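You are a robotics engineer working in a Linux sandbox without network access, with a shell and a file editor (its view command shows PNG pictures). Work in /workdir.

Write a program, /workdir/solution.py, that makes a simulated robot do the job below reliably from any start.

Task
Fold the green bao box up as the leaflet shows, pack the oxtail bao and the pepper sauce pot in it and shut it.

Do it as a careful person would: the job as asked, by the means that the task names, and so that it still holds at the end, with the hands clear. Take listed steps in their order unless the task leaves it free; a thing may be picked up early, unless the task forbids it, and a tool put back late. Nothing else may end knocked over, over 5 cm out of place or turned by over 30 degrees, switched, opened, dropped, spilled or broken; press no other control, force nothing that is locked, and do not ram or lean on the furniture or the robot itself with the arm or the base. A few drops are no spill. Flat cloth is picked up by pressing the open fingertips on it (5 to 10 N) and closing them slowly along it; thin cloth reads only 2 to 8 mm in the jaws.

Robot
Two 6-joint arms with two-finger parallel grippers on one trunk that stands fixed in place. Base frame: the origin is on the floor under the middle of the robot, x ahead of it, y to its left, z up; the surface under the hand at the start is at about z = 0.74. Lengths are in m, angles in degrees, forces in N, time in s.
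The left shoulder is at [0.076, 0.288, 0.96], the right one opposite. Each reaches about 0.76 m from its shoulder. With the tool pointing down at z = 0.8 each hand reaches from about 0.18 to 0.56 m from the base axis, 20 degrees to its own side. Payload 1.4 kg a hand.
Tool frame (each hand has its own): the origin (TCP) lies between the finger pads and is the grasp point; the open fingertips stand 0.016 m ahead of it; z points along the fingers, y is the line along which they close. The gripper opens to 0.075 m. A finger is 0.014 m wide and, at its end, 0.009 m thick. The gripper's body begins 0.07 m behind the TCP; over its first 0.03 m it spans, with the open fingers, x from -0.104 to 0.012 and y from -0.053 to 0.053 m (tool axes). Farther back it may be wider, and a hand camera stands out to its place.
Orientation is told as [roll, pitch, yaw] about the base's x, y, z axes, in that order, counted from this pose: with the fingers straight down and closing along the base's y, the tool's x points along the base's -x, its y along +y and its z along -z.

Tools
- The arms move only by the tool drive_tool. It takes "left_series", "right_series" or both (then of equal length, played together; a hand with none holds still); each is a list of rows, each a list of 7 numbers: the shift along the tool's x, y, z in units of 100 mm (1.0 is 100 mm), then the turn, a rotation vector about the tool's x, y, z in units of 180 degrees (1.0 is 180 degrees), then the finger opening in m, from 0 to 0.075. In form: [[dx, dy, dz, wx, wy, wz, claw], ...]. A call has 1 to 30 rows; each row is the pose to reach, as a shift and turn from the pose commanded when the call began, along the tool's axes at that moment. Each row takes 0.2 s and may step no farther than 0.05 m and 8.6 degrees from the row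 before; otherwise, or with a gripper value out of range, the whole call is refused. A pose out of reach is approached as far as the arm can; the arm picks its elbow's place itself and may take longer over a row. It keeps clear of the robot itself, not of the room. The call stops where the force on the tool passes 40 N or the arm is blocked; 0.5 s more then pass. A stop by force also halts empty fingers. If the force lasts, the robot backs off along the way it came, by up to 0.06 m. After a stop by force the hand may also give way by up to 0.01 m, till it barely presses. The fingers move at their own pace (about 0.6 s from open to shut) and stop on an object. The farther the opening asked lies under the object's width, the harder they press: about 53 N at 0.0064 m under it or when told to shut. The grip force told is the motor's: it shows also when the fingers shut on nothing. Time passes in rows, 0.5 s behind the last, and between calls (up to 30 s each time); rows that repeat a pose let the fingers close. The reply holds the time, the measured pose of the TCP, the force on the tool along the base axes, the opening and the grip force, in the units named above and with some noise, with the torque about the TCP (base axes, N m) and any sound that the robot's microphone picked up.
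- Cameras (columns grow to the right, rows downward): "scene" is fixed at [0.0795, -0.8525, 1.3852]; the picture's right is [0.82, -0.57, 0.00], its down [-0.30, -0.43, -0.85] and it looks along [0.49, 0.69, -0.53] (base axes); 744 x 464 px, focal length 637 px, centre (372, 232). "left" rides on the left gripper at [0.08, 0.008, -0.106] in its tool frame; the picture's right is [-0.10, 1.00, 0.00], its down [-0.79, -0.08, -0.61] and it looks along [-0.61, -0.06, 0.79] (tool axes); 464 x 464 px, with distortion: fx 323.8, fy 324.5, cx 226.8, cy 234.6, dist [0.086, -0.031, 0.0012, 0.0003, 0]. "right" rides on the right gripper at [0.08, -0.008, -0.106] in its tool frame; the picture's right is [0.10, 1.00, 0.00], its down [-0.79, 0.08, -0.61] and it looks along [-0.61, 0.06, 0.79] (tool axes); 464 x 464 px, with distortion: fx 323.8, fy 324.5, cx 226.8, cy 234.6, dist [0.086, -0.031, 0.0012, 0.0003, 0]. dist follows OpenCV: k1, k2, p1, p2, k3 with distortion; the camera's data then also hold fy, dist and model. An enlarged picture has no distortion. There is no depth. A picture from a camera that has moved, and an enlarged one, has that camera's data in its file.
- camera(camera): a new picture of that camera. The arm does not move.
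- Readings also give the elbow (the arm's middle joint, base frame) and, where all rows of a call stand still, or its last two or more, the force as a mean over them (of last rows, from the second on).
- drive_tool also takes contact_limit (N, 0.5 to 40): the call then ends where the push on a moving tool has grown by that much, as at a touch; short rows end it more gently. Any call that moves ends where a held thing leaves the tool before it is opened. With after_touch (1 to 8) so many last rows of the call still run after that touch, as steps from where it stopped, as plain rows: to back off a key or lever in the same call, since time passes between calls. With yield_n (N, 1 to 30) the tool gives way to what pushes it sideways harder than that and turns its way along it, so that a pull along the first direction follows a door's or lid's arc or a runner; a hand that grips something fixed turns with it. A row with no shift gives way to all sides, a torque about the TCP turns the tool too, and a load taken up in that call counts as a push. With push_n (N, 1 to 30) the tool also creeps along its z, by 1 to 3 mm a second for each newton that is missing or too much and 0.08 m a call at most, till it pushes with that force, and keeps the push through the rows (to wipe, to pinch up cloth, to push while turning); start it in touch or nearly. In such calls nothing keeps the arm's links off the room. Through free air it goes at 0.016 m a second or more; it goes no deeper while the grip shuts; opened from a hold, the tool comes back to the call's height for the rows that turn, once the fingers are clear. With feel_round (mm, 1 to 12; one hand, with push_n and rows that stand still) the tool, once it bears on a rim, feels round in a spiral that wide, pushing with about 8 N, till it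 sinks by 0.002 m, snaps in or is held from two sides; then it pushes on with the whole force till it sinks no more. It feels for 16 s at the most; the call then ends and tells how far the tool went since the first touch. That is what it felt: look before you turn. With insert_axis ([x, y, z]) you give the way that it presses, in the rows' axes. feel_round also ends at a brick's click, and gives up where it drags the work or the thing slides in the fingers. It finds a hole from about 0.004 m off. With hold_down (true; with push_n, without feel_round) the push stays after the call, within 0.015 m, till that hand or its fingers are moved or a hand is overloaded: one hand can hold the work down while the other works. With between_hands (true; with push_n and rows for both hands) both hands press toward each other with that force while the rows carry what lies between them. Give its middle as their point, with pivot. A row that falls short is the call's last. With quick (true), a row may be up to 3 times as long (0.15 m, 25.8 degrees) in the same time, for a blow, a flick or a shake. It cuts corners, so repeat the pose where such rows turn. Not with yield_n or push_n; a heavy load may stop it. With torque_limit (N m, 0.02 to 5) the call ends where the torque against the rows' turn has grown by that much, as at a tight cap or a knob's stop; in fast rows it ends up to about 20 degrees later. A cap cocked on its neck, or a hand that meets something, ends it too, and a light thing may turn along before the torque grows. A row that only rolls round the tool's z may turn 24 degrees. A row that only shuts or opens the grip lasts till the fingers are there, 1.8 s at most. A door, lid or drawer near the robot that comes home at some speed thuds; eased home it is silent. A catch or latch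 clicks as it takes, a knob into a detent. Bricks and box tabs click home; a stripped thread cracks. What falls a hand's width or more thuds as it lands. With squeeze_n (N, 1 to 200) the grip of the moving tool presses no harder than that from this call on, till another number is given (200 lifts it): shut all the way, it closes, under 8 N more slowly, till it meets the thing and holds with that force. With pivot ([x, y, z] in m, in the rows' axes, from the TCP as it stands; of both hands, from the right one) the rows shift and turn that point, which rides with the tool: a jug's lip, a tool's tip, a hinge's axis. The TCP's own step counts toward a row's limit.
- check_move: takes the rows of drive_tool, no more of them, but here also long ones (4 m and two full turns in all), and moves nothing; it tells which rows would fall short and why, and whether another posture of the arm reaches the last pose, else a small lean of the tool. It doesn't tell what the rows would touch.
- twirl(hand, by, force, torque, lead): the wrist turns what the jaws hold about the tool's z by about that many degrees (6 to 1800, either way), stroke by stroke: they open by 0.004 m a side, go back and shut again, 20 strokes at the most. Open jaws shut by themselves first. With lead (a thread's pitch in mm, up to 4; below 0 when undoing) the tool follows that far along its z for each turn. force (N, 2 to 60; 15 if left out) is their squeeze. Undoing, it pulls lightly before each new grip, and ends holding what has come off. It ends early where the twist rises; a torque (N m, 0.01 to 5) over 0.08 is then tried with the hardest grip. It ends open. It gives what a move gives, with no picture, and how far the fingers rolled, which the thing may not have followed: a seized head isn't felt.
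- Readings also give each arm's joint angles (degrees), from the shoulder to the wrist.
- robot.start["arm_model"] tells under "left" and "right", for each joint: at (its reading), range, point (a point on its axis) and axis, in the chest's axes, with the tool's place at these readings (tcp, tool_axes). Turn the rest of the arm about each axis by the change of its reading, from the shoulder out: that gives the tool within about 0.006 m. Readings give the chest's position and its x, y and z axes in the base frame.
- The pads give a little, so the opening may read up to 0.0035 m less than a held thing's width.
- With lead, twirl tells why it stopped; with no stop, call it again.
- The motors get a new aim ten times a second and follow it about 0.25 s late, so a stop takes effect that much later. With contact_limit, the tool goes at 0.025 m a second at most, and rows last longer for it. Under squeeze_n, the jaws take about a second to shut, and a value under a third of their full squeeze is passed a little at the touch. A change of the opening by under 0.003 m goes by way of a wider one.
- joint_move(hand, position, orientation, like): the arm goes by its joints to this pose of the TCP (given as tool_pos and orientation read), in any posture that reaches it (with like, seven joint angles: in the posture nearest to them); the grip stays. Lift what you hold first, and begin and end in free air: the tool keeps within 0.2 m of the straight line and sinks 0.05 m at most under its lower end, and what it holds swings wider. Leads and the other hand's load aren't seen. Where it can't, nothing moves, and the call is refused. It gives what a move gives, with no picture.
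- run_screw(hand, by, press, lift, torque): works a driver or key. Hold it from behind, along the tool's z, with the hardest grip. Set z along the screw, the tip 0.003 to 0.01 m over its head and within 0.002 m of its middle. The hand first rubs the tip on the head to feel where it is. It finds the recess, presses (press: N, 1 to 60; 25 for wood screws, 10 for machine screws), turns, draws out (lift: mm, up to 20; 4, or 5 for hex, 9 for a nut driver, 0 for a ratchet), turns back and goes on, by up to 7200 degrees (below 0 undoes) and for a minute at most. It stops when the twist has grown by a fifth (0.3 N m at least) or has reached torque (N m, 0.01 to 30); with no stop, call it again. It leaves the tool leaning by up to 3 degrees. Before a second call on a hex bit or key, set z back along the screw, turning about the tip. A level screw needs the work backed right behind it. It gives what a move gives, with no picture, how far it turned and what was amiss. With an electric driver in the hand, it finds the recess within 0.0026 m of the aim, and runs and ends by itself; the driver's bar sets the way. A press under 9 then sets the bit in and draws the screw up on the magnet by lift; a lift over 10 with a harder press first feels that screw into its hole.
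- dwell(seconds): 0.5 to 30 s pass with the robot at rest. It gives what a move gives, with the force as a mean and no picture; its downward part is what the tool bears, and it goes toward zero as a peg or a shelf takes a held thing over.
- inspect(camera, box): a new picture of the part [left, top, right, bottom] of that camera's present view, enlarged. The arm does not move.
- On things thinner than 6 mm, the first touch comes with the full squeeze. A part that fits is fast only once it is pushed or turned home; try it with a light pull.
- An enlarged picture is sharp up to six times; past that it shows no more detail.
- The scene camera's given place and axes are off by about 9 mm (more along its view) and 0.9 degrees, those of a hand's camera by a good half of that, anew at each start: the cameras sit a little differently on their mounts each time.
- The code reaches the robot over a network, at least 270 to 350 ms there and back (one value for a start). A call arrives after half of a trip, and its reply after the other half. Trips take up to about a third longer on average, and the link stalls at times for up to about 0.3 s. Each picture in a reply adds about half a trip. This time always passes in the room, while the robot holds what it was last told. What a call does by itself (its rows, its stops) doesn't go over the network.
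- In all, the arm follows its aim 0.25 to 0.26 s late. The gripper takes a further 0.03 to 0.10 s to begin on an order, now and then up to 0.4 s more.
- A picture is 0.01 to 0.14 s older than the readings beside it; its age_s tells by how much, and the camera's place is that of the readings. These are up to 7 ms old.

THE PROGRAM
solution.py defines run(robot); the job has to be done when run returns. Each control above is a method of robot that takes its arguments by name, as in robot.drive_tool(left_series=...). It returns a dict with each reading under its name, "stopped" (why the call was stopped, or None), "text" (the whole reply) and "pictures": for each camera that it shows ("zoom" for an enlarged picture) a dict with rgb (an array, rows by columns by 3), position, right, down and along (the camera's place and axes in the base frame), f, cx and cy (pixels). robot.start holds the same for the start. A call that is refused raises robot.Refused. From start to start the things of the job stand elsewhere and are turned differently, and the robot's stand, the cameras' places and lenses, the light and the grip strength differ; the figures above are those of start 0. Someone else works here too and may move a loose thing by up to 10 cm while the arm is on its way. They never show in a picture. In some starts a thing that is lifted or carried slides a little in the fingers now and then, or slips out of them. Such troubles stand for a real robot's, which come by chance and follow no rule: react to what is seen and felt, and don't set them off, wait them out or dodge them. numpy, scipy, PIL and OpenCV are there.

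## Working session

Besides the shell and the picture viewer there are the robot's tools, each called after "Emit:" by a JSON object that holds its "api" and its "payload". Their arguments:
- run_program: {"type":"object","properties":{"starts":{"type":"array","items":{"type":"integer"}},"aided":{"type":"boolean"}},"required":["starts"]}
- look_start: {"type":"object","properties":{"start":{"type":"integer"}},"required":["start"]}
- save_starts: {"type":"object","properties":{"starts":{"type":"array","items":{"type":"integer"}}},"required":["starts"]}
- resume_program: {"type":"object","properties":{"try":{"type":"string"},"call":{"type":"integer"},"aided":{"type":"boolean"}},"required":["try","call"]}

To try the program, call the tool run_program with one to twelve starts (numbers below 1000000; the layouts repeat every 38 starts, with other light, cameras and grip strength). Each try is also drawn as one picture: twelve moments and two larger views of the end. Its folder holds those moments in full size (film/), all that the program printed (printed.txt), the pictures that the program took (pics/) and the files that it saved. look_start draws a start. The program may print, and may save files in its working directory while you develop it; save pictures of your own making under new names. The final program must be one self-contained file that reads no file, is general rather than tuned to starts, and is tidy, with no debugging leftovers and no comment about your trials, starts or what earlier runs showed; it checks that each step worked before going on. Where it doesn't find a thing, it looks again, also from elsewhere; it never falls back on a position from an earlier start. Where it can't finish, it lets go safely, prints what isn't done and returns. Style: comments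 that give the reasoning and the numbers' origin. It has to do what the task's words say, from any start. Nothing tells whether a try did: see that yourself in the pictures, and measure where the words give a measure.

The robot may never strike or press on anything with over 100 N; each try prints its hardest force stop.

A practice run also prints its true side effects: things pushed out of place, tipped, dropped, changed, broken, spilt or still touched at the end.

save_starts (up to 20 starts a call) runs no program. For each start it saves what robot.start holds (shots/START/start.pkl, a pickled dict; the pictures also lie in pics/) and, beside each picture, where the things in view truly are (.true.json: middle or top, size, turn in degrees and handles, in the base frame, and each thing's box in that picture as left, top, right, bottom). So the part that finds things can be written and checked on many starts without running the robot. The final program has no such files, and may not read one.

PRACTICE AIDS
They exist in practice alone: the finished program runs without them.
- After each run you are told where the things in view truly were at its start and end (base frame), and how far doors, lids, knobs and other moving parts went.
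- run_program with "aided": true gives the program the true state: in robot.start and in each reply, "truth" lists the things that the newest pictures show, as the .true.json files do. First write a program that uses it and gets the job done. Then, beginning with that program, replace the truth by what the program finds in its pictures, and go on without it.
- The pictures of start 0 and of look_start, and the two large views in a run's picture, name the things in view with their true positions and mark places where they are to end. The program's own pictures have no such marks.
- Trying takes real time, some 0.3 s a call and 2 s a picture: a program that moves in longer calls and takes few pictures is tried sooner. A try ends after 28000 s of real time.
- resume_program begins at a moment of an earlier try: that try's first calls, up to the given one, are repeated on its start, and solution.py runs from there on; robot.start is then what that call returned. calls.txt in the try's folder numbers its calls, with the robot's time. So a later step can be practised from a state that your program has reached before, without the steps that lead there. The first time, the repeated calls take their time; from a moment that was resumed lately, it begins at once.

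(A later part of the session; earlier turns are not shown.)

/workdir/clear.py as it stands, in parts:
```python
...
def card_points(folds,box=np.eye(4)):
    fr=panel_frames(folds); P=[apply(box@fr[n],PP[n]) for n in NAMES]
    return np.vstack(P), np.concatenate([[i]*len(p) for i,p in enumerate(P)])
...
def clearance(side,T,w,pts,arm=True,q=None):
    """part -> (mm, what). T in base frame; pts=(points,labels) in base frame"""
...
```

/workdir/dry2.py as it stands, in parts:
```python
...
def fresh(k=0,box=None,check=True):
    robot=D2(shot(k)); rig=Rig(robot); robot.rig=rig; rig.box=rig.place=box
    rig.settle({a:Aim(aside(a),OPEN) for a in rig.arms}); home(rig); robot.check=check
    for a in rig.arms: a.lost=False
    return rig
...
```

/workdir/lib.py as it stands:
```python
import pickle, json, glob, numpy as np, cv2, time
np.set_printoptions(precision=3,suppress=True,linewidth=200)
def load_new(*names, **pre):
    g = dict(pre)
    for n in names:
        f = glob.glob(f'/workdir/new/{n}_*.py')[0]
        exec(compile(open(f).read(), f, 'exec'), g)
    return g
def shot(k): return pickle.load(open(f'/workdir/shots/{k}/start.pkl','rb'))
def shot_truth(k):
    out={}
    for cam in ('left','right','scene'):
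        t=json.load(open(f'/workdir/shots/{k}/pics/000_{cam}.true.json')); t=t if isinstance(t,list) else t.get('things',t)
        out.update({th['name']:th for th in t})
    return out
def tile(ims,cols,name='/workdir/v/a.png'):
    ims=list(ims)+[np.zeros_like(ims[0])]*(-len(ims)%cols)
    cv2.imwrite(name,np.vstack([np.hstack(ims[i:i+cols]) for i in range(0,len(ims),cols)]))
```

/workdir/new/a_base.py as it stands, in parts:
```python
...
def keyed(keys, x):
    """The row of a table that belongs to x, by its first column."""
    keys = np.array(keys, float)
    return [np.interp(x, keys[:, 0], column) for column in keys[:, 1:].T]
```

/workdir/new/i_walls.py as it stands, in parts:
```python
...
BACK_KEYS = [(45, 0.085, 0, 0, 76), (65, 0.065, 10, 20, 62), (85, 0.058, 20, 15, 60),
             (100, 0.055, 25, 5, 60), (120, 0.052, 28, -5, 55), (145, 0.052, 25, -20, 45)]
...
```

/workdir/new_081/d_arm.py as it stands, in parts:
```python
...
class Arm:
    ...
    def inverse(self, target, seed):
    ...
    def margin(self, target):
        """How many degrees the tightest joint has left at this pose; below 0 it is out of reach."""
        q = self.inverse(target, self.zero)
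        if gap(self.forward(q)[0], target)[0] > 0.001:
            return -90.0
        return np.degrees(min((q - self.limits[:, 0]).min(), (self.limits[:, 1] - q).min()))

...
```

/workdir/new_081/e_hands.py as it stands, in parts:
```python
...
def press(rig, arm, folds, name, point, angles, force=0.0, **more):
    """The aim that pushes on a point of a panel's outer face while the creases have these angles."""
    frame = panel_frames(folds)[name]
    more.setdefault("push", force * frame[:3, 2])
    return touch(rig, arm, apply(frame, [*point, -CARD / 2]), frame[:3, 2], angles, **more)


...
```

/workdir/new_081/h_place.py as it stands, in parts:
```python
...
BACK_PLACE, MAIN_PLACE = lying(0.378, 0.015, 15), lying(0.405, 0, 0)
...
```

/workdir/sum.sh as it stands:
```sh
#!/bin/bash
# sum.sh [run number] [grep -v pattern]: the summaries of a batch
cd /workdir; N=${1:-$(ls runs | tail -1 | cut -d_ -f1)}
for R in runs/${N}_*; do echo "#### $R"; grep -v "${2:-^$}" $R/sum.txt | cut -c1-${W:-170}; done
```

```bash
cd /workdir && W=130 ./sum.sh 082 "STAGE\|calib\|find_blank" | grep -v "^#[0-9]*   see.*err [0-2]\.[0-9] 0\.[0-9]$" | cut -c1-130
```

```text
#### runs/082_start10
#42 survey 18 (435,-32,12.3) true (436,-34,12.0) scene fix [0.029, 1.609]
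#79 drag  t=141 real=208
#129 survey 16 (383,10,14.5) true (385,9,14.0) scene fix [0.031, 1.566]
#133   see (383,10,14.5) ri=3 q92 | err 1.2 0.4 6s
#133 raise_back  t=269 real=392
#147 raise_back  t=308 real=457
#168 overfold_back  t=357 real=544
#181   see (384,11,14.4) back=84 tuck=-2 lbe=-2 rbe=-3 ro=0 ri=-0 rw=-2 q90 | err 1.9 0.2 6s
#181 drag  t=397 real=627
#189 drag  t=422 real=673
#197 overfold_front  t=445 real=711
#212 overfold_front  t=480 real=769
#223   see (406,0,2.0) front=85 lfe=-1 li=3 rfe=-2 ri=4 q95 | err 1.5 0.1 TRUE ri:0
#223 fold_ears right t=512 real=828
#240   see (406,1,1.8) back=62 rbe=89 ro=-2 ri=6 q96 | err 1.2 0.7 TRUE ri:0
#248   see (407,1,2.3) front=82 lfe=3 rfe=88 ri=3 q89 | err 1.5 0.8 TRUE lfe:-1
#254 fold_ears left t=588 real=1009
#285   see (409,4,1.4) ro=-2 ri=4 q97 | err 1.1 0.0 TRUE ri:0
#285 fold_side left t=665 real=1201
#311   see (411,7,0.9) lo=36 lt=9 li=29 rfe=86 rbe=87 q90 | err 0.6 0.2 TRUE rfe:89
#319   see (410,6,1.0) back=90 rfe=91 rbe=96 q85 | err 1.7 0.1 TRUE rbe:89
#327     lock_side:1484 None {'heard': 'click, click'}
#335   see (412,7,0.7) lo=91 lt=87 li=93 rbe=88 ro=-2 ri=4 q90 | err 1.4 0.2 TRUE ri:0
#335 fold_side right t=801 real=1488
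#352   see (412,7,0.6) front=81 rt=5 ri=21 rw=0 q86 | err 1.4 0.2 TRUE front:85
#361   see (415,3,1.9) front=86 ro=33 rt=7 ri=26 rw=-5 q89 | err 1.7 0.3 TRUE ri:19 rw:-0
#364   see (414,3,1.3) ro=31 q88 | err 1.4 0.1 TRUE ri:19 rw:-0
#371     lock_side:1484 None {'heard': 'click, click'}
#379   see (415,5,1.8) ro=91 rt=87 ri=93 q81 | err 1.3 0.3 TRUE rw:-0
#399   see (416,6,2.5)  q84 | err 1.5 0.3 TRUE rw:-0
#419 fold_lid_flaps left t=996 real=1888
#425   see (426,7,2.8) lid=2 tuck=43 q80 | err 1.2 0.1 TRUE tuck:39
#433   see (421,4,2.9) lid=-1 tuck=45 lw=87 q83 | err 2.1 0.1 TRUE tuck:41
#438 fold_lid_flaps right t=1046 real=2000
#443   see (421,3,2.5) tuck=47 q82 | err 2.9 0.5 TRUE tuck:43
#451   see (417,4,2.2) lid=-3 tuck=49 rw=93 q83 | err 2.1 0.1 TRUE lid:0 tuck:44
#456   see (417,5,2.2) tuck=46 q83 | err 1.6 0.2 TRUE rw:90
#456 shut_lid  t=1094 real=2099
#474   see (420,4,1.6) lid=92 tuck=86 q77 | err 1.8 0.5 TRUE rt:88
#474 DONE t=1132 real=2181 cpu=193
#### runs/082_start15
#42 survey 18 (391,89,-3.5) true (378,90,-4.0) scene fix [0.016, 0.469]
#79 drag  t=140 real=212
#89   see (378,19,13.5) lfe=-2 lbe=-2 li=1 lw=-1 q91 | err 1.3 0.4 6s
#131 survey 17 (376,19,13.4) true (364,21,13.0) scene fix [0.015, 0.389]
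#135 raise_back  t=273 real=420
#149 raise_back  t=310 real=483
#170 overfold_back  t=358 real=573
#183 drag  t=398 real=650
#191   see (403,4,3.0) back=79 tuck=0 ro=-2 ri=3 q91 | err 0.8 0.6 TRUE li:0
#191 overfold_front  t=421 real=691
#206 overfold_front  t=454 real=746
#217 fold_ears right t=486 real=804
#223   see (407,4,3.7) lo=2 li=-3 q93 | err 1.8 0.7 TRUE li:0
#234   see (407,3,3.7) back=59 rbe=90 ro=-2 ri=2 q94 | err 1.5 0.4 TRUE li:0
#242   see (408,4,4.1) rfe=92 ro=0 ri=-1 q93 | err 1.3 0.3 TRUE li:0
#248 fold_ears left t=559 real=979
#279 fold_side left t=634 real=1174
#296   see (412,5,2.7) lt=7 li=25 ro=7 ri=1 q92 | err 1.3 0.8 TRUE rbe:88 ro:0
#305   see (414,7,2.4) lo=36 rbe=89 q82 | err 1.4 0.6 TRUE ro:0
#313   see (413,8,2.8) back=90 lo=34 lw=-7 rbe=91 q83 | err 1.4 0.7 TRUE ro:0
#321     lock_side:1484 None {'heard': 'click, click'}
#329   see (415,11,3.0) lbe=90 lo=90 lt=87 li=93 rfe=93 ro=0 ri=-2 rw=1 q88 | err 1.0 0.5 TRUE rfe:89 6s
#329 fold_side right t=766 real=1464
#346   see (415,10,3.2) rfe=93 rt=6 ri=24 q86 | err 1.6 0.3 TRUE ri:20
#358   see (417,8,3.7) lt=83 q86 | err 1.8 0.4 TRUE lt:87
#366     lock_side:1484 None {'heard': 'click, click'}
#414 fold_lid_flaps left t=958 real=1844
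#420   see (423,10,3.5) lid=3 tuck=43 rt=84 q82 | err 1.7 0.4 TRUE tuck:39 rt:88
#428   see (422,7,3.2) lid=0 lw=87 q88 | err 2.1 0.4 TRUE tuck:40
#433   see (421,8,3.2)  q86 | err 2.4 0.4 TRUE rt:88
#433 slide  t=1006 real=1949
#443   see (410,-1,-0.8)  q84 | err 2.1 0.2 TRUE rt:88
#443 fold_lid_flaps right t=1026 real=1985
#448   see (411,-2,-0.6) tuck=45 q84 | err 1.7 0.5 TRUE rt:88
#456   see (411,-1,-0.5) back=91 lid=-4 tuck=48 rw=93 q80 | err 2.1 0.4 TRUE lid:1 tuck:42 rt:88
#461   see (411,-0,-0.5) lid=-1 q81 | err 1.6 0.3 TRUE rt:88
#461 shut_lid  t=1071 real=2081
#479 DONE t=1110 real=2165 cpu=199
#### runs/082_start18
#42 survey 18 (383,72,41.8) true (389,67,40.0) scene fix [0.022, 1.336]
#79 drag  t=135 real=205
#90   see (374,6,14.6) lo=-2 li=3 ri=0 q94 | err 0.9 0.2 7s
#132 survey 17 (374,6,14.6) true (378,0,13.0) scene fix [0.022, 1.198]
#136 raise_back  t=268 real=410
#150 raise_back  t=305 real=470
#171 overfold_back  t=352 real=558
#184 drag  t=391 real=638
#193 drag  t=417 real=685
#202 overfold_front  t=439 real=722
#217 overfold_front  t=472 real=782
#228 fold_ears right t=504 real=840
#245   see (408,-0,2.2) back=60 rbe=89 ro=-2 ri=5 q95 | err 1.2 0.3 TRUE ri:0
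#259 fold_ears left t=576 real=1022
#284   see (412,0,2.1) lfe=90 q95 | err 1.2 0.1 TRUE ri:0
#290 fold_side left t=652 real=1212
#324   see (413,1,1.6) back=90 rbe=92 ro=5 ri=2 q89 | err 2.0 0.6 TRUE ro:0
#332     lock_side:1484 None {'heard': 'click, click'}
#340 fold_side right t=781 real=1494
#377     lock_side:1484 None {'heard': 'click, click'}
#425 fold_lid_flaps left t=970 real=1888
#431   see (432,3,2.6) lid=3 tuck=43 q83 | err 2.1 0.1 TRUE tuck:38
#439   see (429,-0,2.7) back=93 lid=-3 tuck=46 lw=85 q78 | err 2.2 0.3 TRUE lid:2 tuck:40 lw:90
#444   see (429,1,2.8) back=90 lid=0 q79 | err 1.9 0.1 TRUE lw:90
#444 slide  t=1019 real=2000
#454 fold_lid_flaps right t=1040 real=2038
#459   see (409,-3,-0.7) tuck=47 lw=90 q79 | err 2.4 0.3 TRUE tuck:42
#467   see (410,-2,-0.6) back=93 lid=-5 rw=90 q77 | err 2.2 0.5 TRUE lid:0 tuck:42
#472   see (410,-1,-0.6) lid=-3 lw=87 q80 | err 1.6 0.3 TRUE lw:90
#472 shut_lid  t=1085 real=2133
#490   see (412,-1,-1.7) front=91 lid=91 tuck=85 rw=84 q75 | err 0.7 0.2 TRUE lw:90 rw:89
#490 DONE t=1122 real=2214 cpu=195
#### runs/082_start19
#42 survey 18 (412,38,-3.2) true (420,44,-2.0) scene fix [0.019, 1.817]
#43   item bao (358,371,20.0) 0.518 true (357,372,-160.2)
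#75   item sauce pot (372,-412,0.0) 0.965 true (379,-405,154.8)
#79 drag  t=141 real=211
#88   see (376,20,12.2) rfe=-5 ro=1 q90 | err 2.3 0.3 TRUE rfe:0 7s
#130 survey 16 (375,17,11.8) true (386,26,14.0) scene fix [0.023, 2.164]
#134   see (374,17,11.9) tuck=-1 lw=-0 rfe=-2 ro=-2 ri=3 q95 | err 1.0 0.3 6s
#134 raise_back  t=276 real=421
#148 raise_back  t=313 real=486
#169 overfold_back  t=362 real=581
#189 drag  t=417 real=685
#197 drag  t=440 real=725
#206 overfold_back  t=463 real=764
#226   see (329,-15,29.3) back=42 lbe=1 ri=1 q85 | err 0.9 0.3 8s
#226 drag  t=515 real=857
#234 overfold_back  t=540 real=899
#247 drag  t=581 real=963
#256 overfold_front  t=607 real=1018
#271   see (404,0,1.4) front=31 lfe=1 li=4 rfe=2 ri=1 q92 | err 0.9 0.1 TRUE li:0
#271 overfold_front  t=642 real=1078
#282 fold_ears right t=676 real=1139
#288   see (403,-1,1.2) lo=2 li=-2 ro=-2 ri=4 q92 | err 1.9 0.4 TRUE ri:0
#299   see (404,-1,1.0) back=59 li=-4 rbe=89 ro=-0 ri=-2 q91 | err 1.9 0.0 TRUE li:0
#307   see (405,-1,1.6) li=-2 rfe=93 ro=-2 ri=5 q93 | err 1.6 0.3 TRUE ri:0
#313 fold_ears left t=753 real=1328
#338   see (406,-1,0.5) lfe=89 ri=-4 q93 | err 0.6 0.5 TRUE ri:0
#344 fold_side left t=830 real=1507
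#378   see (407,-1,0.0) front=85 back=90 lid=0 lw=-6 rfe=91 rbe=100 ro=6 ri=-6 q87 | err 1.5 0.2 TRUE rbe:89 ro:0 ri:0 7s
#386     lock_side:1484 None {'heard': 'click, click'}
#394   see (409,-3,-0.8) lbe=90 lo=90 lt=87 li=93 rbe=90 ro=0 ri=-1 q86 | err 1.2 0.1 9s
#394 fold_side right t=966 real=1829
#431     lock_side:1484 None {'heard': 'click, click'}
#479 fold_lid_flaps left t=1164 real=2214
#485   see (424,-1,1.7) front=85 lid=2 tuck=44 q79 | err 1.5 0.5 TRUE tuck:40
#493   see (421,-2,1.7) lid=-1 lw=87 q78 | err 1.6 0.2 TRUE tuck:41
#498 fold_lid_flaps right t=1211 real=2316
#503   see (421,-2,1.5) front=81 tuck=47 q78 | err 2.1 0.3 TRUE tuck:44
#511   see (416,-2,1.2) front=85 back=94 lid=-5 tuck=50 rw=89 q79 | err 2.2 0.3 TRUE lid:-0 tuck:45
#516 shut_lid  t=1254 real=2407
#534   see (420,-1,2.2) front=86 back=91 lid=91 tuck=87 q76 | err 1.6 0.3 7s
#534 DONE t=1294 real=2483 cpu=243
```

View /workdir/runs/082_start19/film.png

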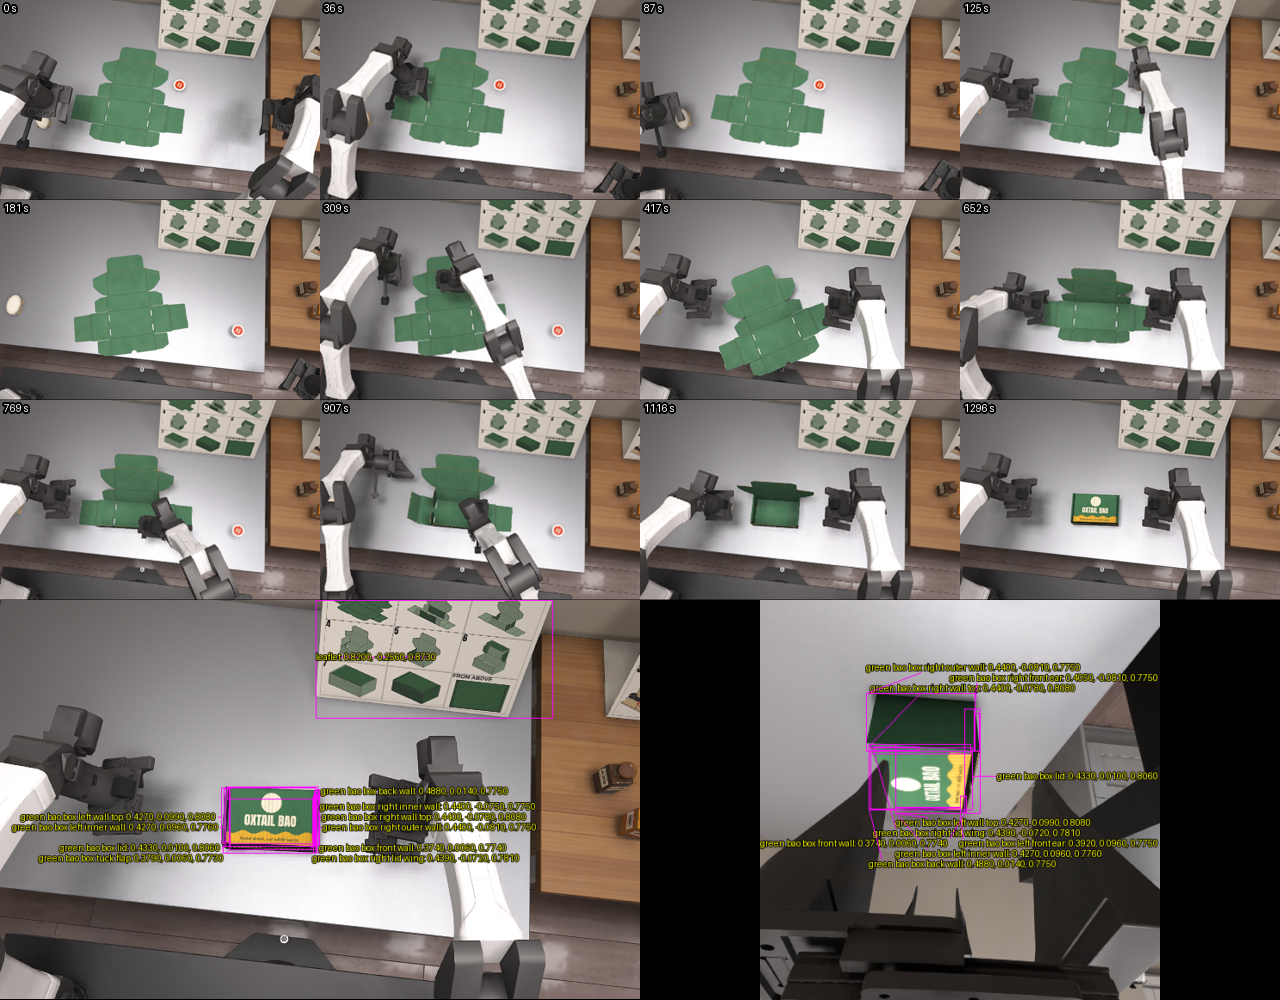

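```bash
cd /workdir && grep -n -A62 "== overfold_back  t=362" runs/082_start19/log.txt | cut -c1-150 | cut -d: -f2-
```

```text
== overfold_back  t=362 real=581
1262 L [165, 209, 33] F [-4, -3, 2] w0.0 
1179 R [-3, -195, 14] F [-1, 0, 2] w74.6 
1180 R [-5, -196, 0] F [1, -1, 16] w74.7 
1264 L [134, 175, 32] F [2, 0, -1] w0.0 
1265 L [137, 69, 33] F [1, 1, 0] w0.0  TILT 3
1266 L [68, 74, 15] F [2, 0, 0] w0.0 back=83 box(336,-4,29.8)
1266 L [68, 74, 15] F [2, 0, 0] w0.0 
1267 L [157, 47, 49] F [2, -1, 0] w0.0 back=43
1269 L [190, 166, 49] F [-2, 0, 1] w0.0 R [7, -185, 108] F [0, 0, -2] w74.9 
659 L [166, 174, 170] F [1, 0, 0] w75.1 R [-39, -216, 168] F [2, 0, 0] w74.9 
202-==   see (324,-12,27.9) back=42 rw=-2 q84 | err 1.1 0.0
1031 L [167, 175, 239] F [0, -1, -1] w75.1 
659 L [166, 175, 170] F [0, 0, 0] w75.1 
1031 R [-40, -217, 237] F [-1, 0, 0] w74.9 
659 R [-37, -216, 169] F [0, -1, 1] w74.9 
207-==   see (324,-12,27.9) back=42 q85 | err 1.1 0.2
208-== drag  t=417 real=685
1121 L [33, 113, 10] F [-1, 0, 1] w0.0 R [-25, -206, 14] F [0, 0, 1] w0.0 
1122 L [34, 114, 2] F [0, -1, 10] w0.0 R [-27, -207, -2] F [4, 0, 8] w0.0 
1130 L [45, 118, 1] F [-3, 1, 8] w0.0 R [-28, -197, -1] F [-3, -1, 5] w0.0 back=38 box(401,28,15.0)
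1133 L [48, 117, 99] F [0, 0, 0] w0.0 R [-29, -196, 98] F [-1, 0, -2] w0.0 
659 L [45, 197, 170] F [0, 0, -2] w74.6 R [-53, -232, 173] F [0, 0, 0] w74.7 
214-==   see (388,17,13.2) back=37 lfe=-2 lbe=-1 li=3 ri=-0 q88 | err 1.3 0.3
215-== drag  t=440 real=725
1121 L [24, 204, 13] F [0, 0, 1] w0.0 R [-28, -207, 12] F [-2, -1, 1] w0.1 
1122 L [23, 205, 0] F [0, 1, 11] w0.0 R [-28, -206, -2] F [0, 0, 9] w0.1 
1130 L [16, 206, 1] F [4, -1, 7] w0.0 R [-34, -207, -2] F [4, 1, 9] w0.1  box(391,25,15.6)
1130 L [18, 205, 1] F [4, 0, 10] w0.0 R [-30, -207, -1] F [-5, 0, 6] w0.1 
1133 L [20, 205, 101] F [-1, 0, 0] w0.0 R [-28, -209, 101] F [4, 0, 0] w0.1 
659 L [60, 196, 169] F [0, -1, 0] w74.8 R [-44, -231, 172] F [1, 0, 0] w75.1 
222-==   see (379,15,14.0) ri=3 q89 | err 0.8 0.1
223-== overfold_back  t=463 real=764
1262 L [167, 207, 28] F [4, 4, -1] w0.0 
1179 R [-2, -194, 15] F [0, 0, 0] w75.1 
1180 R [-4, -195, -1] F [0, -1, 16] w75.1 
1264 L [138, 175, 29] F [2, 1, -2] w0.0 
1265 L [137, 67, 30] F [0, 1, 0] w0.0 back=41 lid=-1 rbe=1 TILT 3
1266 L [68, 74, 12] F [2, -1, 0] w0.0 back=83 rbe=-1 box(342,-7,31.2)
1266 L [68, 74, 12] F [2, -1, 0] w0.0 
1267 L [155, 45, 49] F [-4, 2, 1] w0.0 back=43
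1269 L [190, 164, 50] F [-2, 0, 1] w0.0 R [8, -186, 104] F [-2, 2, -1] w75.1 
659 L [167, 175, 170] F [1, -1, 0] w74.9 R [-46, -211, 168] F [1, 0, 0] w75.1 
234-==   see (329,-15,29.3) back=42 lbe=1 rw=-2 q85 | err 1.3 0.5
1031 L [168, 176, 244] F [-1, 1, -1] w74.9 
659 L [166, 177, 169] F [0, 2, 0] w74.9 
1031 R [-47, -210, 241] F [1, 0, 0] w75.1 
659 R [-47, -210, 169] F [-1, 0, 0] w75.1 
239-==   see (329,-15,29.3) back=42 lbe=1 ri=1 q85 | err 0.9 0.3 8s
240-== drag  t=515 real=857
1121 L [32, 114, 15] F [1, 0, 1] w0.0 R [-24, -204, 11] F [-1, 0, 1] w0.0 
1122 L [33, 115, 1] F [-1, 0, 12] w0.0 R [-27, -205, -2] F [1, 0, 9] w0.0 
1130 L [48, 117, 1] F [-4, 0, 9] w0.0 R [-29, -195, -1] F [-1, -3, 8] w0.0 back=34 lbe=-2 box(393,26,16.4)
1133 L [50, 115, 99] F [-1, 0, -2] w0.0 R [-30, -195, 99] F [3, 0, -2] w0.0 
659 L [58, 195, 171] F [1, 0, 0] w74.9 R [-49, -232, 169] F [0, 0, -1] w75.0 
246-==   see (381,16,14.4) back=33 lbe=-1 ri=3 q89 | err 1.3 0.2
247-== overfold_back  t=540 real=899
1262 L [174, 207, 30] F [1, 3, 4] w0.1 
1179 R [-3, -195, 16] F [-1, 0, 1] w75.0 
1180 R [-5, -196, -1] F [2, -1, 17] w75.0 
1264 L [146, 180, 29] F [1, 2, 2] w0.1 
1265 L [146, 70, 29] F [0, 4, 5] w0.1 back=40
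1266 L [22, 60, 30] F [3, 1, 3] w0.1 back=146 lbe=-10 lw=-13 rbe=-10 box(384,23,18.7)
```

```bash
cd /workdir && for s in 10 15 18 19; do echo "### $s"; grep  "lock_side\|roll_side\|erect_back" runs/082_start$s/log.txt | head -17 | cut -c1-140; done
```

```text
### 10
#312 erect_back:1441 L [125, 172, 69] F [-3, -1, 1] w0.0 
#313 erect_back:1442 L [64, 86, 96] F [2, 1, -2] w0.0 back=92 lid=2 lw=-0
#314 erect_back:1443 L [73, 86, 96] F [-1, 0, 0] w0.0 back=90 lw=-4
#315 erect_back:1444 R [8, -90, 4] F [-4, -2, 18] w1.0 
#316 erect_back:1446 L [95, 185, 85] F [-3, -2, 1] w0.0 
#320 roll_side:1456 L [9, 187, 34] F [1, 1, 0] w0.2 lo=34
#321 roll_side:1457 L [13, 72, 35] F [-2, 3, 0] w40.0 lo=88 lt=25 li=114
#322 lock_side:1472 L [11, 73, 29] F [-1, 0, 1] w40.0 li=121
#323 lock_side:1473 L [11, 79, 28] F [0, 1, 0] w23.8 li=133
#324 lock_side:1474 L [30, 81, 16] F [-1, -1, 1] w23.8 lbe=90 lo=90 li=136
#325 lock_side:1476 L [31, 90, 15] F [-1, 0, 2] w6.4 lfe=90 lt=54 li=126
#326 lock_side:1484 L [28, 89, 9] F [-2, -1, 19] w6.5 lt=60 li=120
#327 lock_side:1484 L [26, 90, 5] F [-2, 2, 26] w6.4 lt=88 li=93
==     lock_side:1484 None {'heard': 'click, click'}
#328 lock_side:1487 L [34, 87, 24] F [0, 0, -2] w29.5 
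#329 lock_side:1489 L [-31, 86, 122] F [2, 0, -1] w50.1 
#365 roll_side:1456 R [5, -188, 36] F [1, 0, 0] w0.2 ro=31
### 15
#306 erect_back:1441 L [127, 174, 68] F [-1, 0, 1] w0.0 
#307 erect_back:1442 L [68, 85, 98] F [2, 1, 0] w0.0 back=92 lw=-2
#308 erect_back:1443 L [78, 84, 97] F [-2, 0, 1] w0.0 lw=-7
#309 erect_back:1444 R [7, -91, 4] F [-4, -2, 18] w1.2  box(402,10,3.1)
#310 erect_back:1446 L [97, 181, 87] F [-5, -3, 2] w0.0 
#314 roll_side:1456 L [8, 188, 35] F [0, 0, 0] w0.0 lo=32
#315 roll_side:1457 L [14, 72, 34] F [-1, 2, 1] w40.4 lbe=89 lo=88 lt=27 li=113
#316 lock_side:1472 L [13, 74, 28] F [-3, 3, 3] w40.4 li=120
#317 lock_side:1473 L [12, 79, 27] F [-1, 1, 2] w24.3 lo=90 li=132
#318 lock_side:1474 L [32, 82, 17] F [-2, 1, 1] w24.3 lfe=90 li=136
#319 lock_side:1476 L [32, 89, 16] F [-1, 0, 1] w5.9 lt=54 li=125
#320 lock_side:1484 L [31, 91, 9] F [-4, 2, 20] w6.3 lt=84 li=97
#321 lock_side:1484 L [29, 92, 7] F [-3, 1, 25] w6.3 lt=88 li=93
==     lock_side:1484 None {'heard': 'click, click'}
#322 lock_side:1487 L [36, 87, 22] F [0, 0, 0] w30.4 
#323 lock_side:1489 L [-31, 86, 121] F [0, 0, -2] w50.5 
#359 roll_side:1456 R [5, -188, 36] F [3, -1, -1] w0.0 ro=36
### 18
#317 erect_back:1441 L [127, 171, 69] F [0, 0, 0] w0.0 
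#318 erect_back:1442 L [66, 83, 94] F [3, 2, 0] w0.0 back=92 lid=3 lo=41 lw=-2
#319 erect_back:1443 L [75, 83, 95] F [-2, 1, 0] w0.0 lw=-7
#320 erect_back:1444 R [7, -91, 4] F [-3, -2, 17] w1.3 
#321 erect_back:1446 L [97, 182, 85] F [-6, -2, 1] w0.0 
#325 roll_side:1456 L [6, 185, 36] F [1, 0, 0] w0.2 lo=38
#326 roll_side:1457 L [12, 71, 36] F [-2, 4, 2] w40.2 lo=89 lt=18 li=120
#327 lock_side:1472 L [9, 73, 30] F [0, 0, 1] w40.2 li=127
#328 lock_side:1473 L [9, 79, 28] F [0, 0, 1] w24.5 li=139
#329 lock_side:1474 L [28, 81, 18] F [-1, 0, 2] w24.5 lt=25
#330 lock_side:1476 L [30, 90, 17] F [-1, 2, 2] w6.1 lt=54 li=126
#331 lock_side:1484 L [27, 89, 8] F [-3, 1, 21] w6.7 lt=86 li=94
#332 lock_side:1484 L [23, 91, 4] F [-1, 0, 26] w6.7 
==     lock_side:1484 None {'heard': 'click, click'}
#333 lock_side:1487 L [33, 90, 21] F [0, 0, 0] w30.1 
#334 lock_side:1489 L [-31, 87, 122] F [1, 0, -1] w49.9 
#370 roll_side:1456 R [6, -186, 36] F [0, 0, 0] w0.0 ro=35
### 19
#371 erect_back:1441 L [123, 174, 71] F [-2, -1, 1] w0.0 
#372 erect_back:1442 L [67, 84, 95] F [1, 1, -1] w0.0 back=92 lid=2 lw=-1
#373 erect_back:1443 L [75, 84, 94] F [-2, 0, 1] w0.0 lw=-6
#374 erect_back:1444 R [6, -88, 2] F [-3, 0, 15] w1.4  box(420,10,2.2)
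#375 erect_back:1446 L [97, 183, 86] F [-6, -3, 2] w0.0 
#379 roll_side:1456 L [6, 186, 35] F [0, 0, 0] w0.2 rbe=89
#380 roll_side:1457 L [12, 71, 37] F [0, 1, 1] w39.7 lbe=89 lo=88 lt=19 li=120 box(421,9,1.3)
#381 lock_side:1472 L [10, 74, 29] F [0, 0, 1] w39.7 li=128
#382 lock_side:1473 L [10, 78, 29] F [0, 0, 1] w24.1 lfe=90 lo=90 li=138
#383 lock_side:1474 L [29, 80, 18] F [-1, -1, 2] w24.0 lt=26
#384 lock_side:1476 L [30, 88, 16] F [0, 2, 1] w6.0 lt=54 li=126
#385 lock_side:1484 L [27, 89, 10] F [-1, -1, 19] w6.0 lt=60 li=120
#386 lock_side:1484 L [26, 90, 6] F [-3, -1, 24] w6.6 lt=88 li=93
==     lock_side:1484 None {'heard': 'click, click'}
#387 lock_side:1487 L [34, 89, 22] F [0, -2, -1] w29.5 
#388 lock_side:1489 L [-32, 86, 121] F [0, 0, -2] w49.3 
#424 roll_side:1456 R [7, -186, 36] F [2, -1, 0] w0.0 ro=30
```

```bash
cd /workdir && for R in runs/08[012]_*; do echo "### $R $(grep -B1 '== overfold_back' $R/log.txt | grep -o 'back=[0-9]*\|lw=[-0-9]*' | tr '\n' ' ')"; grep "overfold_back:" $R/log.txt | grep -v " R " | sed -n 3,6p | cut -d' ' -f3- | cut -c1-130 | uniq; done
```

```text
### runs/080_start14 back=41 lw=1 
L [137, 71, 36] F [-1, 2, 2] w0.0  TILT 2
L [13, 61, 33] F [4, 1, 5] w0.0 back=148 lbe=-15 rbe=-15
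L [13, 61, 33] F [3, 0, 5] w0.0 lbe=-17 rbe=-17
L [88, 71, 50] F [0, 0, 0] w0.0 back=85 lbe=-5 rbe=-5
### runs/080_start16 back=42 lw=0 
L [138, 72, 38] F [1, 1, 0] w0.0 ro=2 TILT 2
L [14, 61, 34] F [3, 1, 4] w0.0 back=146 lbe=-11 rbe=-11 ro=-0
L [13, 61, 33] F [3, 0, 4] w0.0 lbe=-14 rbe=-14
L [85, 68, 49] F [0, 0, 0] w0.0 back=84 lbe=-1 rbe=-1
### runs/080_start3 back=42 lw=0 
L [137, 68, 37] F [-1, 1, -2] w0.3  TILT 2
L [18, 60, 33] F [3, 0, 4] w0.3 back=146 lbe=-11 rbe=-11 box(370,18,18.2)
L [18, 60, 33] F [3, 0, 4] w0.3 
L [91, 67, 49] F [2, 1, -1] w0.3 back=83 lbe=-1 rbe=-1
### runs/080_start5 back=43 lw=2 
L [137, 68, 38] F [-1, 2, 3] w0.0 rbe=-0 TILT 2
L [12, 61, 33] F [3, 0, 4] w0.0 back=148 lid=-0 lbe=-14 rbe=-14
L [11, 61, 33] F [2, 0, 5] w0.0 lbe=-19 rbe=-19
L [87, 69, 50] F [-3, 0, 1] w0.0 back=85 lbe=-6 rbe=-6
### runs/081_start1 back=41 lw=-9 
L [135, 65, 36] F [-1, 2, 0] w0.0 back=44 rbe=1 ro=3 TILT 3
L [14, 58, 33] F [3, 1, 5] w0.0 back=147 lid=-0 lbe=-13 lw=-11 rbe=-13 ro=-0 box(360,25,14.5)
L [13, 58, 32] F [3, 1, 4] w0.0 
L [87, 66, 49] F [2, 0, -1] w0.0 back=84 lbe=-1 rbe=-1
### runs/081_start4 back=41 lw=-3 
L [135, 69, 36] F [-3, 1, 2] w0.0 rfe=3 ro=3 TILT 3
L [12, 60, 34] F [4, 1, 4] w0.0 back=146 lbe=-12 rbe=-12 ro=-0
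L [11, 60, 33] F [3, 0, 4] w0.0 
L [84, 70, 48] F [-4, -1, 1] w0.0 back=84 lbe=-1 rbe=-1
### runs/081_start6 back=40 lw=-2 
L [137, 70, 36] F [-1, 2, 1] w0.0 rbe=1 ro=3 TILT 3
L [13, 60, 35] F [3, -1, 4] w0.0 back=146 lbe=-11 rbe=-11 ro=-0 box(381,8,13.1)
L [13, 60, 34] F [4, 0, 4] w0.0 
L [85, 69, 48] F [-2, 1, 2] w0.0 back=84 lbe=-1 rbe=-1
### runs/081_start9 back=42 lw=-3 
L [136, 70, 38] F [1, 2, 0] w0.1 ro=2 TILT 3
L [9, 60, 33] F [4, 0, 5] w0.1 back=147 lbe=-13 rbe=-13 ro=-0
L [9, 61, 33] F [2, -2, 5] w0.1 
L [85, 71, 49] F [1, 0, -1] w0.1 back=84 lbe=-1 rbe=-1
### runs/082_start10 back=42 lw=-3 
L [137, 68, 37] F [-1, 2, 2] w0.0 ro=3 TILT 3
L [11, 62, 35] F [3, 0, 5] w0.0 back=147 lbe=-13 rbe=-13 ro=-0
L [11, 62, 34] F [3, 1, 6] w0.0 
L [83, 69, 48] F [2, -1, -1] w0.0 back=85 lbe=-3 rbe=-3
### runs/082_start15 back=42 lw=-5 
L [136, 68, 37] F [0, 1, -2] w0.0 rbe=0 ro=3 TILT 3
L [16, 60, 34] F [3, 2, 4] w0.0 back=147 lbe=-12 lw=-11 rbe=-12 ro=-0
L [15, 60, 33] F [4, 1, 4] w0.0 
L [86, 68, 49] F [4, 0, -1] w0.0 back=84 lbe=-1 rbe=-1
### runs/082_start18 back=44 lw=-5 
L [140, 67, 38] F [-3, 3, 4] w0.0 lid=0 lw=-12 rfe=2 ro=2 TILT 3
L [15, 60, 36] F [3, 1, 4] w0.0 back=145 lbe=-10 lw=-7 rbe=-10 ro=-0
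L [15, 60, 35] F [3, 0, 3] w0.0 
L [88, 68, 49] F [0, 0, 0] w0.0 back=83 lbe=-1 rbe=-1
### runs/082_start19 back=40 lw=-6 back=33 
L [137, 69, 33] F [1, 1, 0] w0.0  TILT 3
L [68, 74, 15] F [2, 0, 0] w0.0 back=83 box(336,-4,29.8)
L [68, 74, 15] F [2, 0, 0] w0.0 
L [157, 47, 49] F [2, -1, 0] w0.0 back=43
```

```bash
cd /workdir && cat > t_over.py <<'EOF'
from dry2 import *
rig=fresh(0,BACK_PLACE,False); arm=rig.left
def show(angle,wall,radius,angles,y=0.066,lw=-7):
    a=press(rig,arm,{"back":angle},"back",(0.056+radius,y),angles); T=a.target; q=arm.inverse(T,arm.zero)
    c=C.clearance('left',T,0.0,C.card_points({'back':wall,'left wing':lw},rig.box),True,q)
    return arm.margin(T),c
if __name__=='__main__':
  for angle in (32,42,50,58,65,75,85,100,120,145):
    r,*an=keyed(BACK_KEYS,angle); m,c=show(angle,max(angle,42),r,an)
    print(angle,round(r,3),np.round(an),'m%.0f'%m,{k:(round(v[0]),v[1]) for k,v in c.items() if v[0]<10 and not k.startswith('tip')})
EOF
python3 t_over.py
```

```text
32 0.085 [ 0.  0. 76.] m19 {'finger+1': (6, 'left wing'), 'finger-1': (-7, 'left wing'), 'body': (-9, 'left wing')}
42 0.085 [ 0.  0. 76.] m19 {'finger+1': (-5, 'left wing'), 'finger-1': (-10, 'left wing'), 'body': (-8, 'left wing')}
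50 0.08 [ 2.  5. 72.] m19 {'finger+1': (-4, 'left wing'), 'finger-1': (-9, 'left wing'), 'body': (-13, 'left wing')}
58 0.072 [ 6. 13. 67.] m21 {'finger+1': (-2, 'left wing'), 'finger-1': (-9, 'left wing'), 'body': (-16, 'left wing')}
65 0.065 [10. 20. 62.] m24 {'finger+1': (2, 'left wing'), 'finger-1': (0, 'left wing'), 'body': (-6, 'left wing')}
75 0.062 [15. 18. 61.] m26 {'finger+1': (3, 'back'), 'finger-1': (3, 'lid'), 'body': (6, 'left wing')}
85 0.058 [20. 15. 60.] m28 {'finger+1': (4, 'back'), 'finger-1': (4, 'lid')}
100 0.055 [25.  5. 60.] m28 {'finger+1': (6, 'back'), 'finger-1': (5, 'lid')}
120 0.052 [28. -5. 55.] m33 {'finger+1': (7, 'back'), 'finger-1': (7, 'back')}
145 0.052 [ 25. -20.  45.] m45 {'finger+1': (7, 'back'), 'finger-1': (7, 'back')}
```

```bash
cd /workdir && cat > t_over2.py <<'EOF'
from t_over import *
from multiprocessing import Pool
def val(args):
    angle,r,yaw,pitch,roll,y=args
    a=press(rig,arm,{"back":angle},"back",(0.056+r,y),(yaw,pitch,roll)); T=a.target
    c=C.clearance('left',T,0.0,PTS[angle],False)
    v=min(x[0]+(4 if k.startswith('finger') and x[1] in('lid','back') else 0) for k,x in c.items() if not k.startswith('tip') or x[1]=='table')
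    return v,T
PTS={a:C.card_points({'back':max(a,42),'left wing':-8},rig.box) for a in (32,45,58,70,85)}
def best(angle):
    out=[]
    for r in (0.06,0.075,0.09,0.11):
        res=[]
        for yaw in range(-10,41,10):
            for pitch in range(-20,51,10):
                for roll in range(55,96,8):
                    v,T=val((angle,r,yaw,pitch,roll,0.07))
                    res.append((v,yaw,pitch,roll,T))
        res.sort(key=lambda x:-x[0]); good=[]
        for v,yaw,pitch,roll,T in res[:40]:
            m=arm.margin(T)
            if m>10:
                m,c=show(angle,max(angle,42),r,(yaw,pitch,roll),0.07,-8); w=min(c[k][0] for k in('j5','j6','link','fore'))
                if w>8: good.append('%.0f:(%d,%d,%d)m%.0f'%(v,yaw,pitch,roll,m))
            if len(good)>=6: break
        out.append('%d r%.3f '%(angle,r)+' '.join(good))
    return '\n'.join(out)
with Pool(2) as p: print('\n'.join(p.map(best,list(PTS))))
EOF
time OMP_NUM_THREADS=1 python3 t_over2.py
```

```text
32 r0.060 -4:(0,0,79)m17 -4:(0,-10,79)m18 -4:(-10,0,71)m30 -4:(-10,0,79)m19 -6:(-10,-10,79)m17 -6:(-10,-10,71)m33
32 r0.075 -4:(0,0,79)m16 -5:(-10,0,79)m23 -5:(0,-10,79)m18 -6:(-10,-10,79)m21 -7:(0,-20,79)m20 -7:(0,0,87)m13
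32 r0.090 0:(0,0,87)m12 -1:(0,-10,87)m13 -6:(0,10,79)m14 -6:(0,0,79)m16 -7:(-10,10,79)m23 -8:(0,-10,79)m18
32 r0.110 -0:(0,0,87)m12
45 r0.060 -4:(0,0,79)m17 -7:(-10,-10,79)m16 -7:(0,-10,79)m19 -7:(-10,-20,55)m45 -7:(-10,0,79)m19 -8:(-10,-10,63)m40
45 r0.075 -7:(-10,-20,55)m47 -8:(0,0,87)m11 -8:(-10,-20,71)m32 -8:(-10,-20,63)m44 -9:(-10,10,79)m24 -9:(-10,-20,79)m17
45 r0.090 -8:(-10,-20,55)m50
45 r0.110 
58 r0.060 -3:(0,10,79)m16 -4:(0,-10,79)m19 -4:(0,0,79)m17 -5:(10,30,55)m24 -6:(20,20,63)m17 -6:(0,-20,79)m21
58 r0.075 
58 r0.090 
58 r0.110 
70 r0.060 5:(20,20,63)m21 5:(10,30,55)m27 4:(20,20,55)m19 3:(10,30,63)m22 1:(30,10,55)m12 -0:(0,40,55)m25
70 r0.075 5:(20,20,63)m17 4:(20,20,71)m18 4:(20,20,55)m16
70 r0.090 7:(20,20,79)m10
70 r0.110 
85 r0.060 9:(20,30,63)m11 9:(40,0,55)m11 9:(30,10,63)m13 9:(20,20,71)m17 9:(30,10,55)m17 9:(20,20,63)m25
85 r0.075 10:(30,10,55)m15 8:(20,10,55)m33 8:(30,0,63)m24 7:(40,-10,63)m11 7:(10,40,63)m20
85 r0.090 10:(30,10,55)m13 9:(20,20,55)m19
85 r0.110 8:(40,-10,55)m17 8:(20,10,55)m30
real	0m21.574s
user	0m36.326s
sys	0m0.115s
```

```bash
cd /workdir && for s in 10 19; do echo "### $s"; awk '/click/{f=1} f' runs/082_start$s/log.txt | grep -v "^==" | grep "lt=\|li=\|front=\|back=\|TILT\|bao \|pot " | cut -c1-150; done; echo; grep -A22 "== shut_lid" runs/082_start18/log.txt | cut -c1-150;  grep "fold_back_ear" runs/082_start1[08]/log.txt | grep "be=" | cut -d: -f2- | cut -c1-120
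```

```text
### 10
#347 hook:1208 R [1, -192, 68] F [0, -5, 1] w0.0 ro=-2 rt=26 ri=44 TILT 2
#375 leave_ears:1400 L [-28, 84, 124] F [2, -1, -1] w49.5 lt=85
  item bao (396,500,0.0) 0.665 true (400,500,7.5)
  item bao (397,498,0.0) 0.631 true (400,500,7.5)
       oxtail bao [0.404, 0.496, 0.775] 7.0 1
       oxtail bao [0.397, 0.202, 0.857] -79.0 9
       oxtail bao [0.416, 0.034, 0.851] -79.0 9
       oxtail bao [0.417, 0.035, 0.768] -79.0 9
       oxtail bao [0.419, 0.035, 0.763] -78.0 0
  item bao (420,33,96.0) 0.766 true (417,37,-77.5)
  item sauce pot (372,-412,0.0) 0.972 true (377,-412,-116.5)
  item sauce pot (372,-408,0.0) 0.965 true (377,-412,-116.5)
       pepper sauce pot [0.376, -0.412, 0.775] -116.0 0
       pepper sauce pot [0.414, -0.196, 0.852] -87.0 9
       pepper sauce pot [0.423, -0.041, 0.849] -86.0 9
       pepper sauce pot [0.421, -0.042, 0.764] -86.0 9
       pepper sauce pot [0.424, -0.042, 0.758] -86.0 0
  item sauce pot (422,-39,0.0) 0.977 true (423,-40,-85.5)
       oxtail bao [0.429, 0.036, 0.763] -78.0 0
       pepper sauce pot [0.434, -0.041, 0.759] -86.0 0
       oxtail bao [0.419, 0.034, 0.763] -78.0 0
       pepper sauce pot [0.425, -0.043, 0.759] -86.0 0
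       oxtail bao [0.426, 0.034, 0.763] -78.0 0
       oxtail bao [0.417, 0.033, 0.763] -79.0 0
       oxtail bao [0.424, 0.034, 0.763] -79.0 0
### 19
#406 hook:1208 R [4, -191, 66] F [-2, -7, 0] w0.1 ro=-2 rt=22 ri=48 TILT 2
#435 leave_ears:1400 L [-30, 87, 120] F [1, 0, -1] w49.8 lt=85 li=95 box(426,9,2.5)
  item bao (403,492,0.0) 0.605 true (409,493,174.8)
  item bao (403,492,176.0) 0.633 true (409,493,174.8)
       oxtail bao [0.4, 0.502, 0.777] 177.0 0
       oxtail bao [0.402, 0.204, 0.855] 90.0 9
       oxtail bao [0.425, 0.037, 0.852] 90.0 9
       oxtail bao [0.424, 0.037, 0.767] 90.0 9
       oxtail bao [0.425, 0.037, 0.764] 90.0 1
  item bao (412,24,92.0) 0.694 true (413,28,88.8)
  item sauce pot (366,-412,0.0) 0.974 true (369,-409,153.8)
  item sauce pot (366,-410,0.0) 0.96 true (369,-409,153.8)
       pepper sauce pot [0.394, -0.399, 0.775] 156.0 0
       pepper sauce pot [0.422, -0.192, 0.849] -176.0 8
       pepper sauce pot [0.432, -0.038, 0.848] -176.0 9
       pepper sauce pot [0.428, -0.038, 0.764] -176.0 8
       pepper sauce pot [0.43, -0.039, 0.758] -177.0 0
  item sauce pot (417,-49,0.0) 0.978 true (416,-49,-179.2)
       oxtail bao [0.433, 0.039, 0.763] 91.0 0
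       pepper sauce pot [0.44, -0.038, 0.758] -175.0 0
       oxtail bao [0.425, 0.037, 0.763] 91.0 0
       pepper sauce pot [0.429, -0.04, 0.758] -176.0 0
       pepper sauce pot [0.437, -0.038, 0.758] -175.0 0
       oxtail bao [0.433, 0.039, 0.763] 92.0 0

== shut_lid  t=1085 real=2133
#473 shut_lid:1785 L [68, 50, 253] F [-1, 1, -1] w33.0 R [67, -54, 254] F [-3, -1, -1] w33.0 
#474 both:1782 L [58, 52, 209] F [3, -1, 1] w41.8 R [57, -56, 210] F [5, 1, 2] w41.8 lid=2
#475 both:1782 L [49, 53, 205] F [0, 1, 0] w46.1 R [47, -54, 205] F [2, 0, 1] w46.0 lid=6 tuck=48
#476 both:1782 L [44, 53, 195] F [1, 1, 1] w46.9 R [42, -55, 195] F [1, -1, 1] w48.1 tuck=66
#477 both:1782 L [35, 52, 180] F [3, 1, 2] w42.4 R [32, -56, 180] F [2, 0, 2] w42.6 lid=10 tuck=89
#478 both:1782 L [9, 50, 158] F [0, -1, 0] w30.5 R [10, -54, 158] F [4, 2, 0] w29.8 lid=18 tuck=114
#479 both:1782 L [-12, 51, 131] F [2, 1, 2] w31.7 R [-12, -52, 132] F [0, 0, 2] w31.0 lid=38 tuck=123 box(417,-8,-1.6)
#480 both:1782 L [-28, 52, 108] F [1, 0, 0] w31.7 R [-28, -52, 109] F [1, 1, 0] w31.0 lid=57 lt=85
#481 both:1782 L [-36, 53, 92] F [-1, 1, -1] w37.0 R [-36, -54, 92] F [-1, 0, 0] w34.9 lid=69 tuck=113 box(419,-7,-1.6)
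#482 both:1782 L [-43, 53, 85] F [-1, -1, 1] w32.7 R [-42, -55, 85] F [0, -1, 2] w33.7 lid=75 tuck=104
#483 both:1782 L [-53, 51, 91] F [1, -1, 0] w54.7 R [-51, -53, 90] F [-1, 0, 0] w54.6 tuck=98 box(417,-8,-2.8)
#484 both:1782 L [-62, 51, 88] F [1, 0, 0] w70.0 R [-59, -54, 87] F [2, 0, 0] w70.0 
#485 push_lid_home:1750 L [-69, 52, 72] F [-1, 2, 6] w69.8 R [-64, -55, 73] F [-3, -2, 7] w69.6 tuck=88
#486 push_lid_home:1753 L [-69, 50, 133] F [1, 0, -1] w69.8 R [-65, -53, 133] F [3, 0, -1] w69.7 lid=92
#487 home:659 L [-29, 221, 172] F [-1, -1, -1] w74.7 R [-15, -221, 168] F [0, 0, 0] w74.9 
==   see (412,-1,-1.7) front=91 lid=91 tuck=85 rw=84 q75 | err 0.7 0.2 TRUE lw:90 rw:89
== DONE t=1122 real=2214 cpu=195
#232 fold_back_ear:1325 R [19, -96, 18] F [-3, 0, 2] w0.0 back=89 rbe=77
#233 fold_back_ear:1327 R [22, -190, 47] F [3, 0, -1] w0.0 back=85 rbe=39
#235 fold_back_ear:1331 R [21, -81, 30] F [-1, 0, 1] w0.0 back=90 rbe=124
#236 fold_back_ear:1331 R [48, -57, 26] F [-1, -1, 1] w0.0 back=69 rbe=165
#237 fold_back_ear:1332 R [23, -160, 58] F [3, 1, -1] w0.0 back=62 rbe=88
#263 fold_back_ear:1325 L [16, 94, 21] F [1, 1, 1] w0.2 back=92 lbe=84
#264 fold_back_ear:1327 L [24, 189, 53] F [0, -1, 0] w0.2 back=86 lbe=42
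#266 fold_back_ear:1331 L [45, 86, 42] F [-1, 5, 2] w0.2 lbe=124
#267 fold_back_ear:1331 L [50, 56, 26] F [-1, 1, -1] w0.2 back=69 lbe=164
#268 fold_back_ear:1332 L [42, 158, 62] F [2, -2, -1] w0.2 back=62 lbe=88
#237 fold_back_ear:1325 R [20, -95, 17] F [0, 0, 0] w0.1 back=91 rbe=83
#238 fold_back_ear:1327 R [25, -189, 48] F [2, 0, -2] w0.1 back=83 rbe=41
#240 fold_back_ear:1331 R [32, -85, 36] F [-1, -2, 1] w0.1 back=92 rbe=131
#241 fold_back_ear:1331 R [51, -57, 26] F [-2, -2, 2] w0.1 back=64 rbe=165
#242 fold_back_ear:1332 R [29, -159, 61] F [2, 0, -2] w0.1 back=60 rbe=88
#268 fold_back_ear:1325 L [18, 94, 22] F [0, 0, 0] w0.0 back=92 lbe=84
#269 fold_back_ear:1327 L [25, 188, 55] F [2, 2, -3] w0.0 back=84 lbe=42
#271 fold_back_ear:1331 L [45, 86, 43] F [-1, 3, 1] w0.0 lbe=130 box(415,-6,1.2)
#272 fold_back_ear:1331 L [51, 56, 25] F [-2, 1, 1] w0.0 back=64 lbe=167
#273 fold_back_ear:1332 L [41, 158, 65] F [1, -1, -1] w0.0 lbe=89
```

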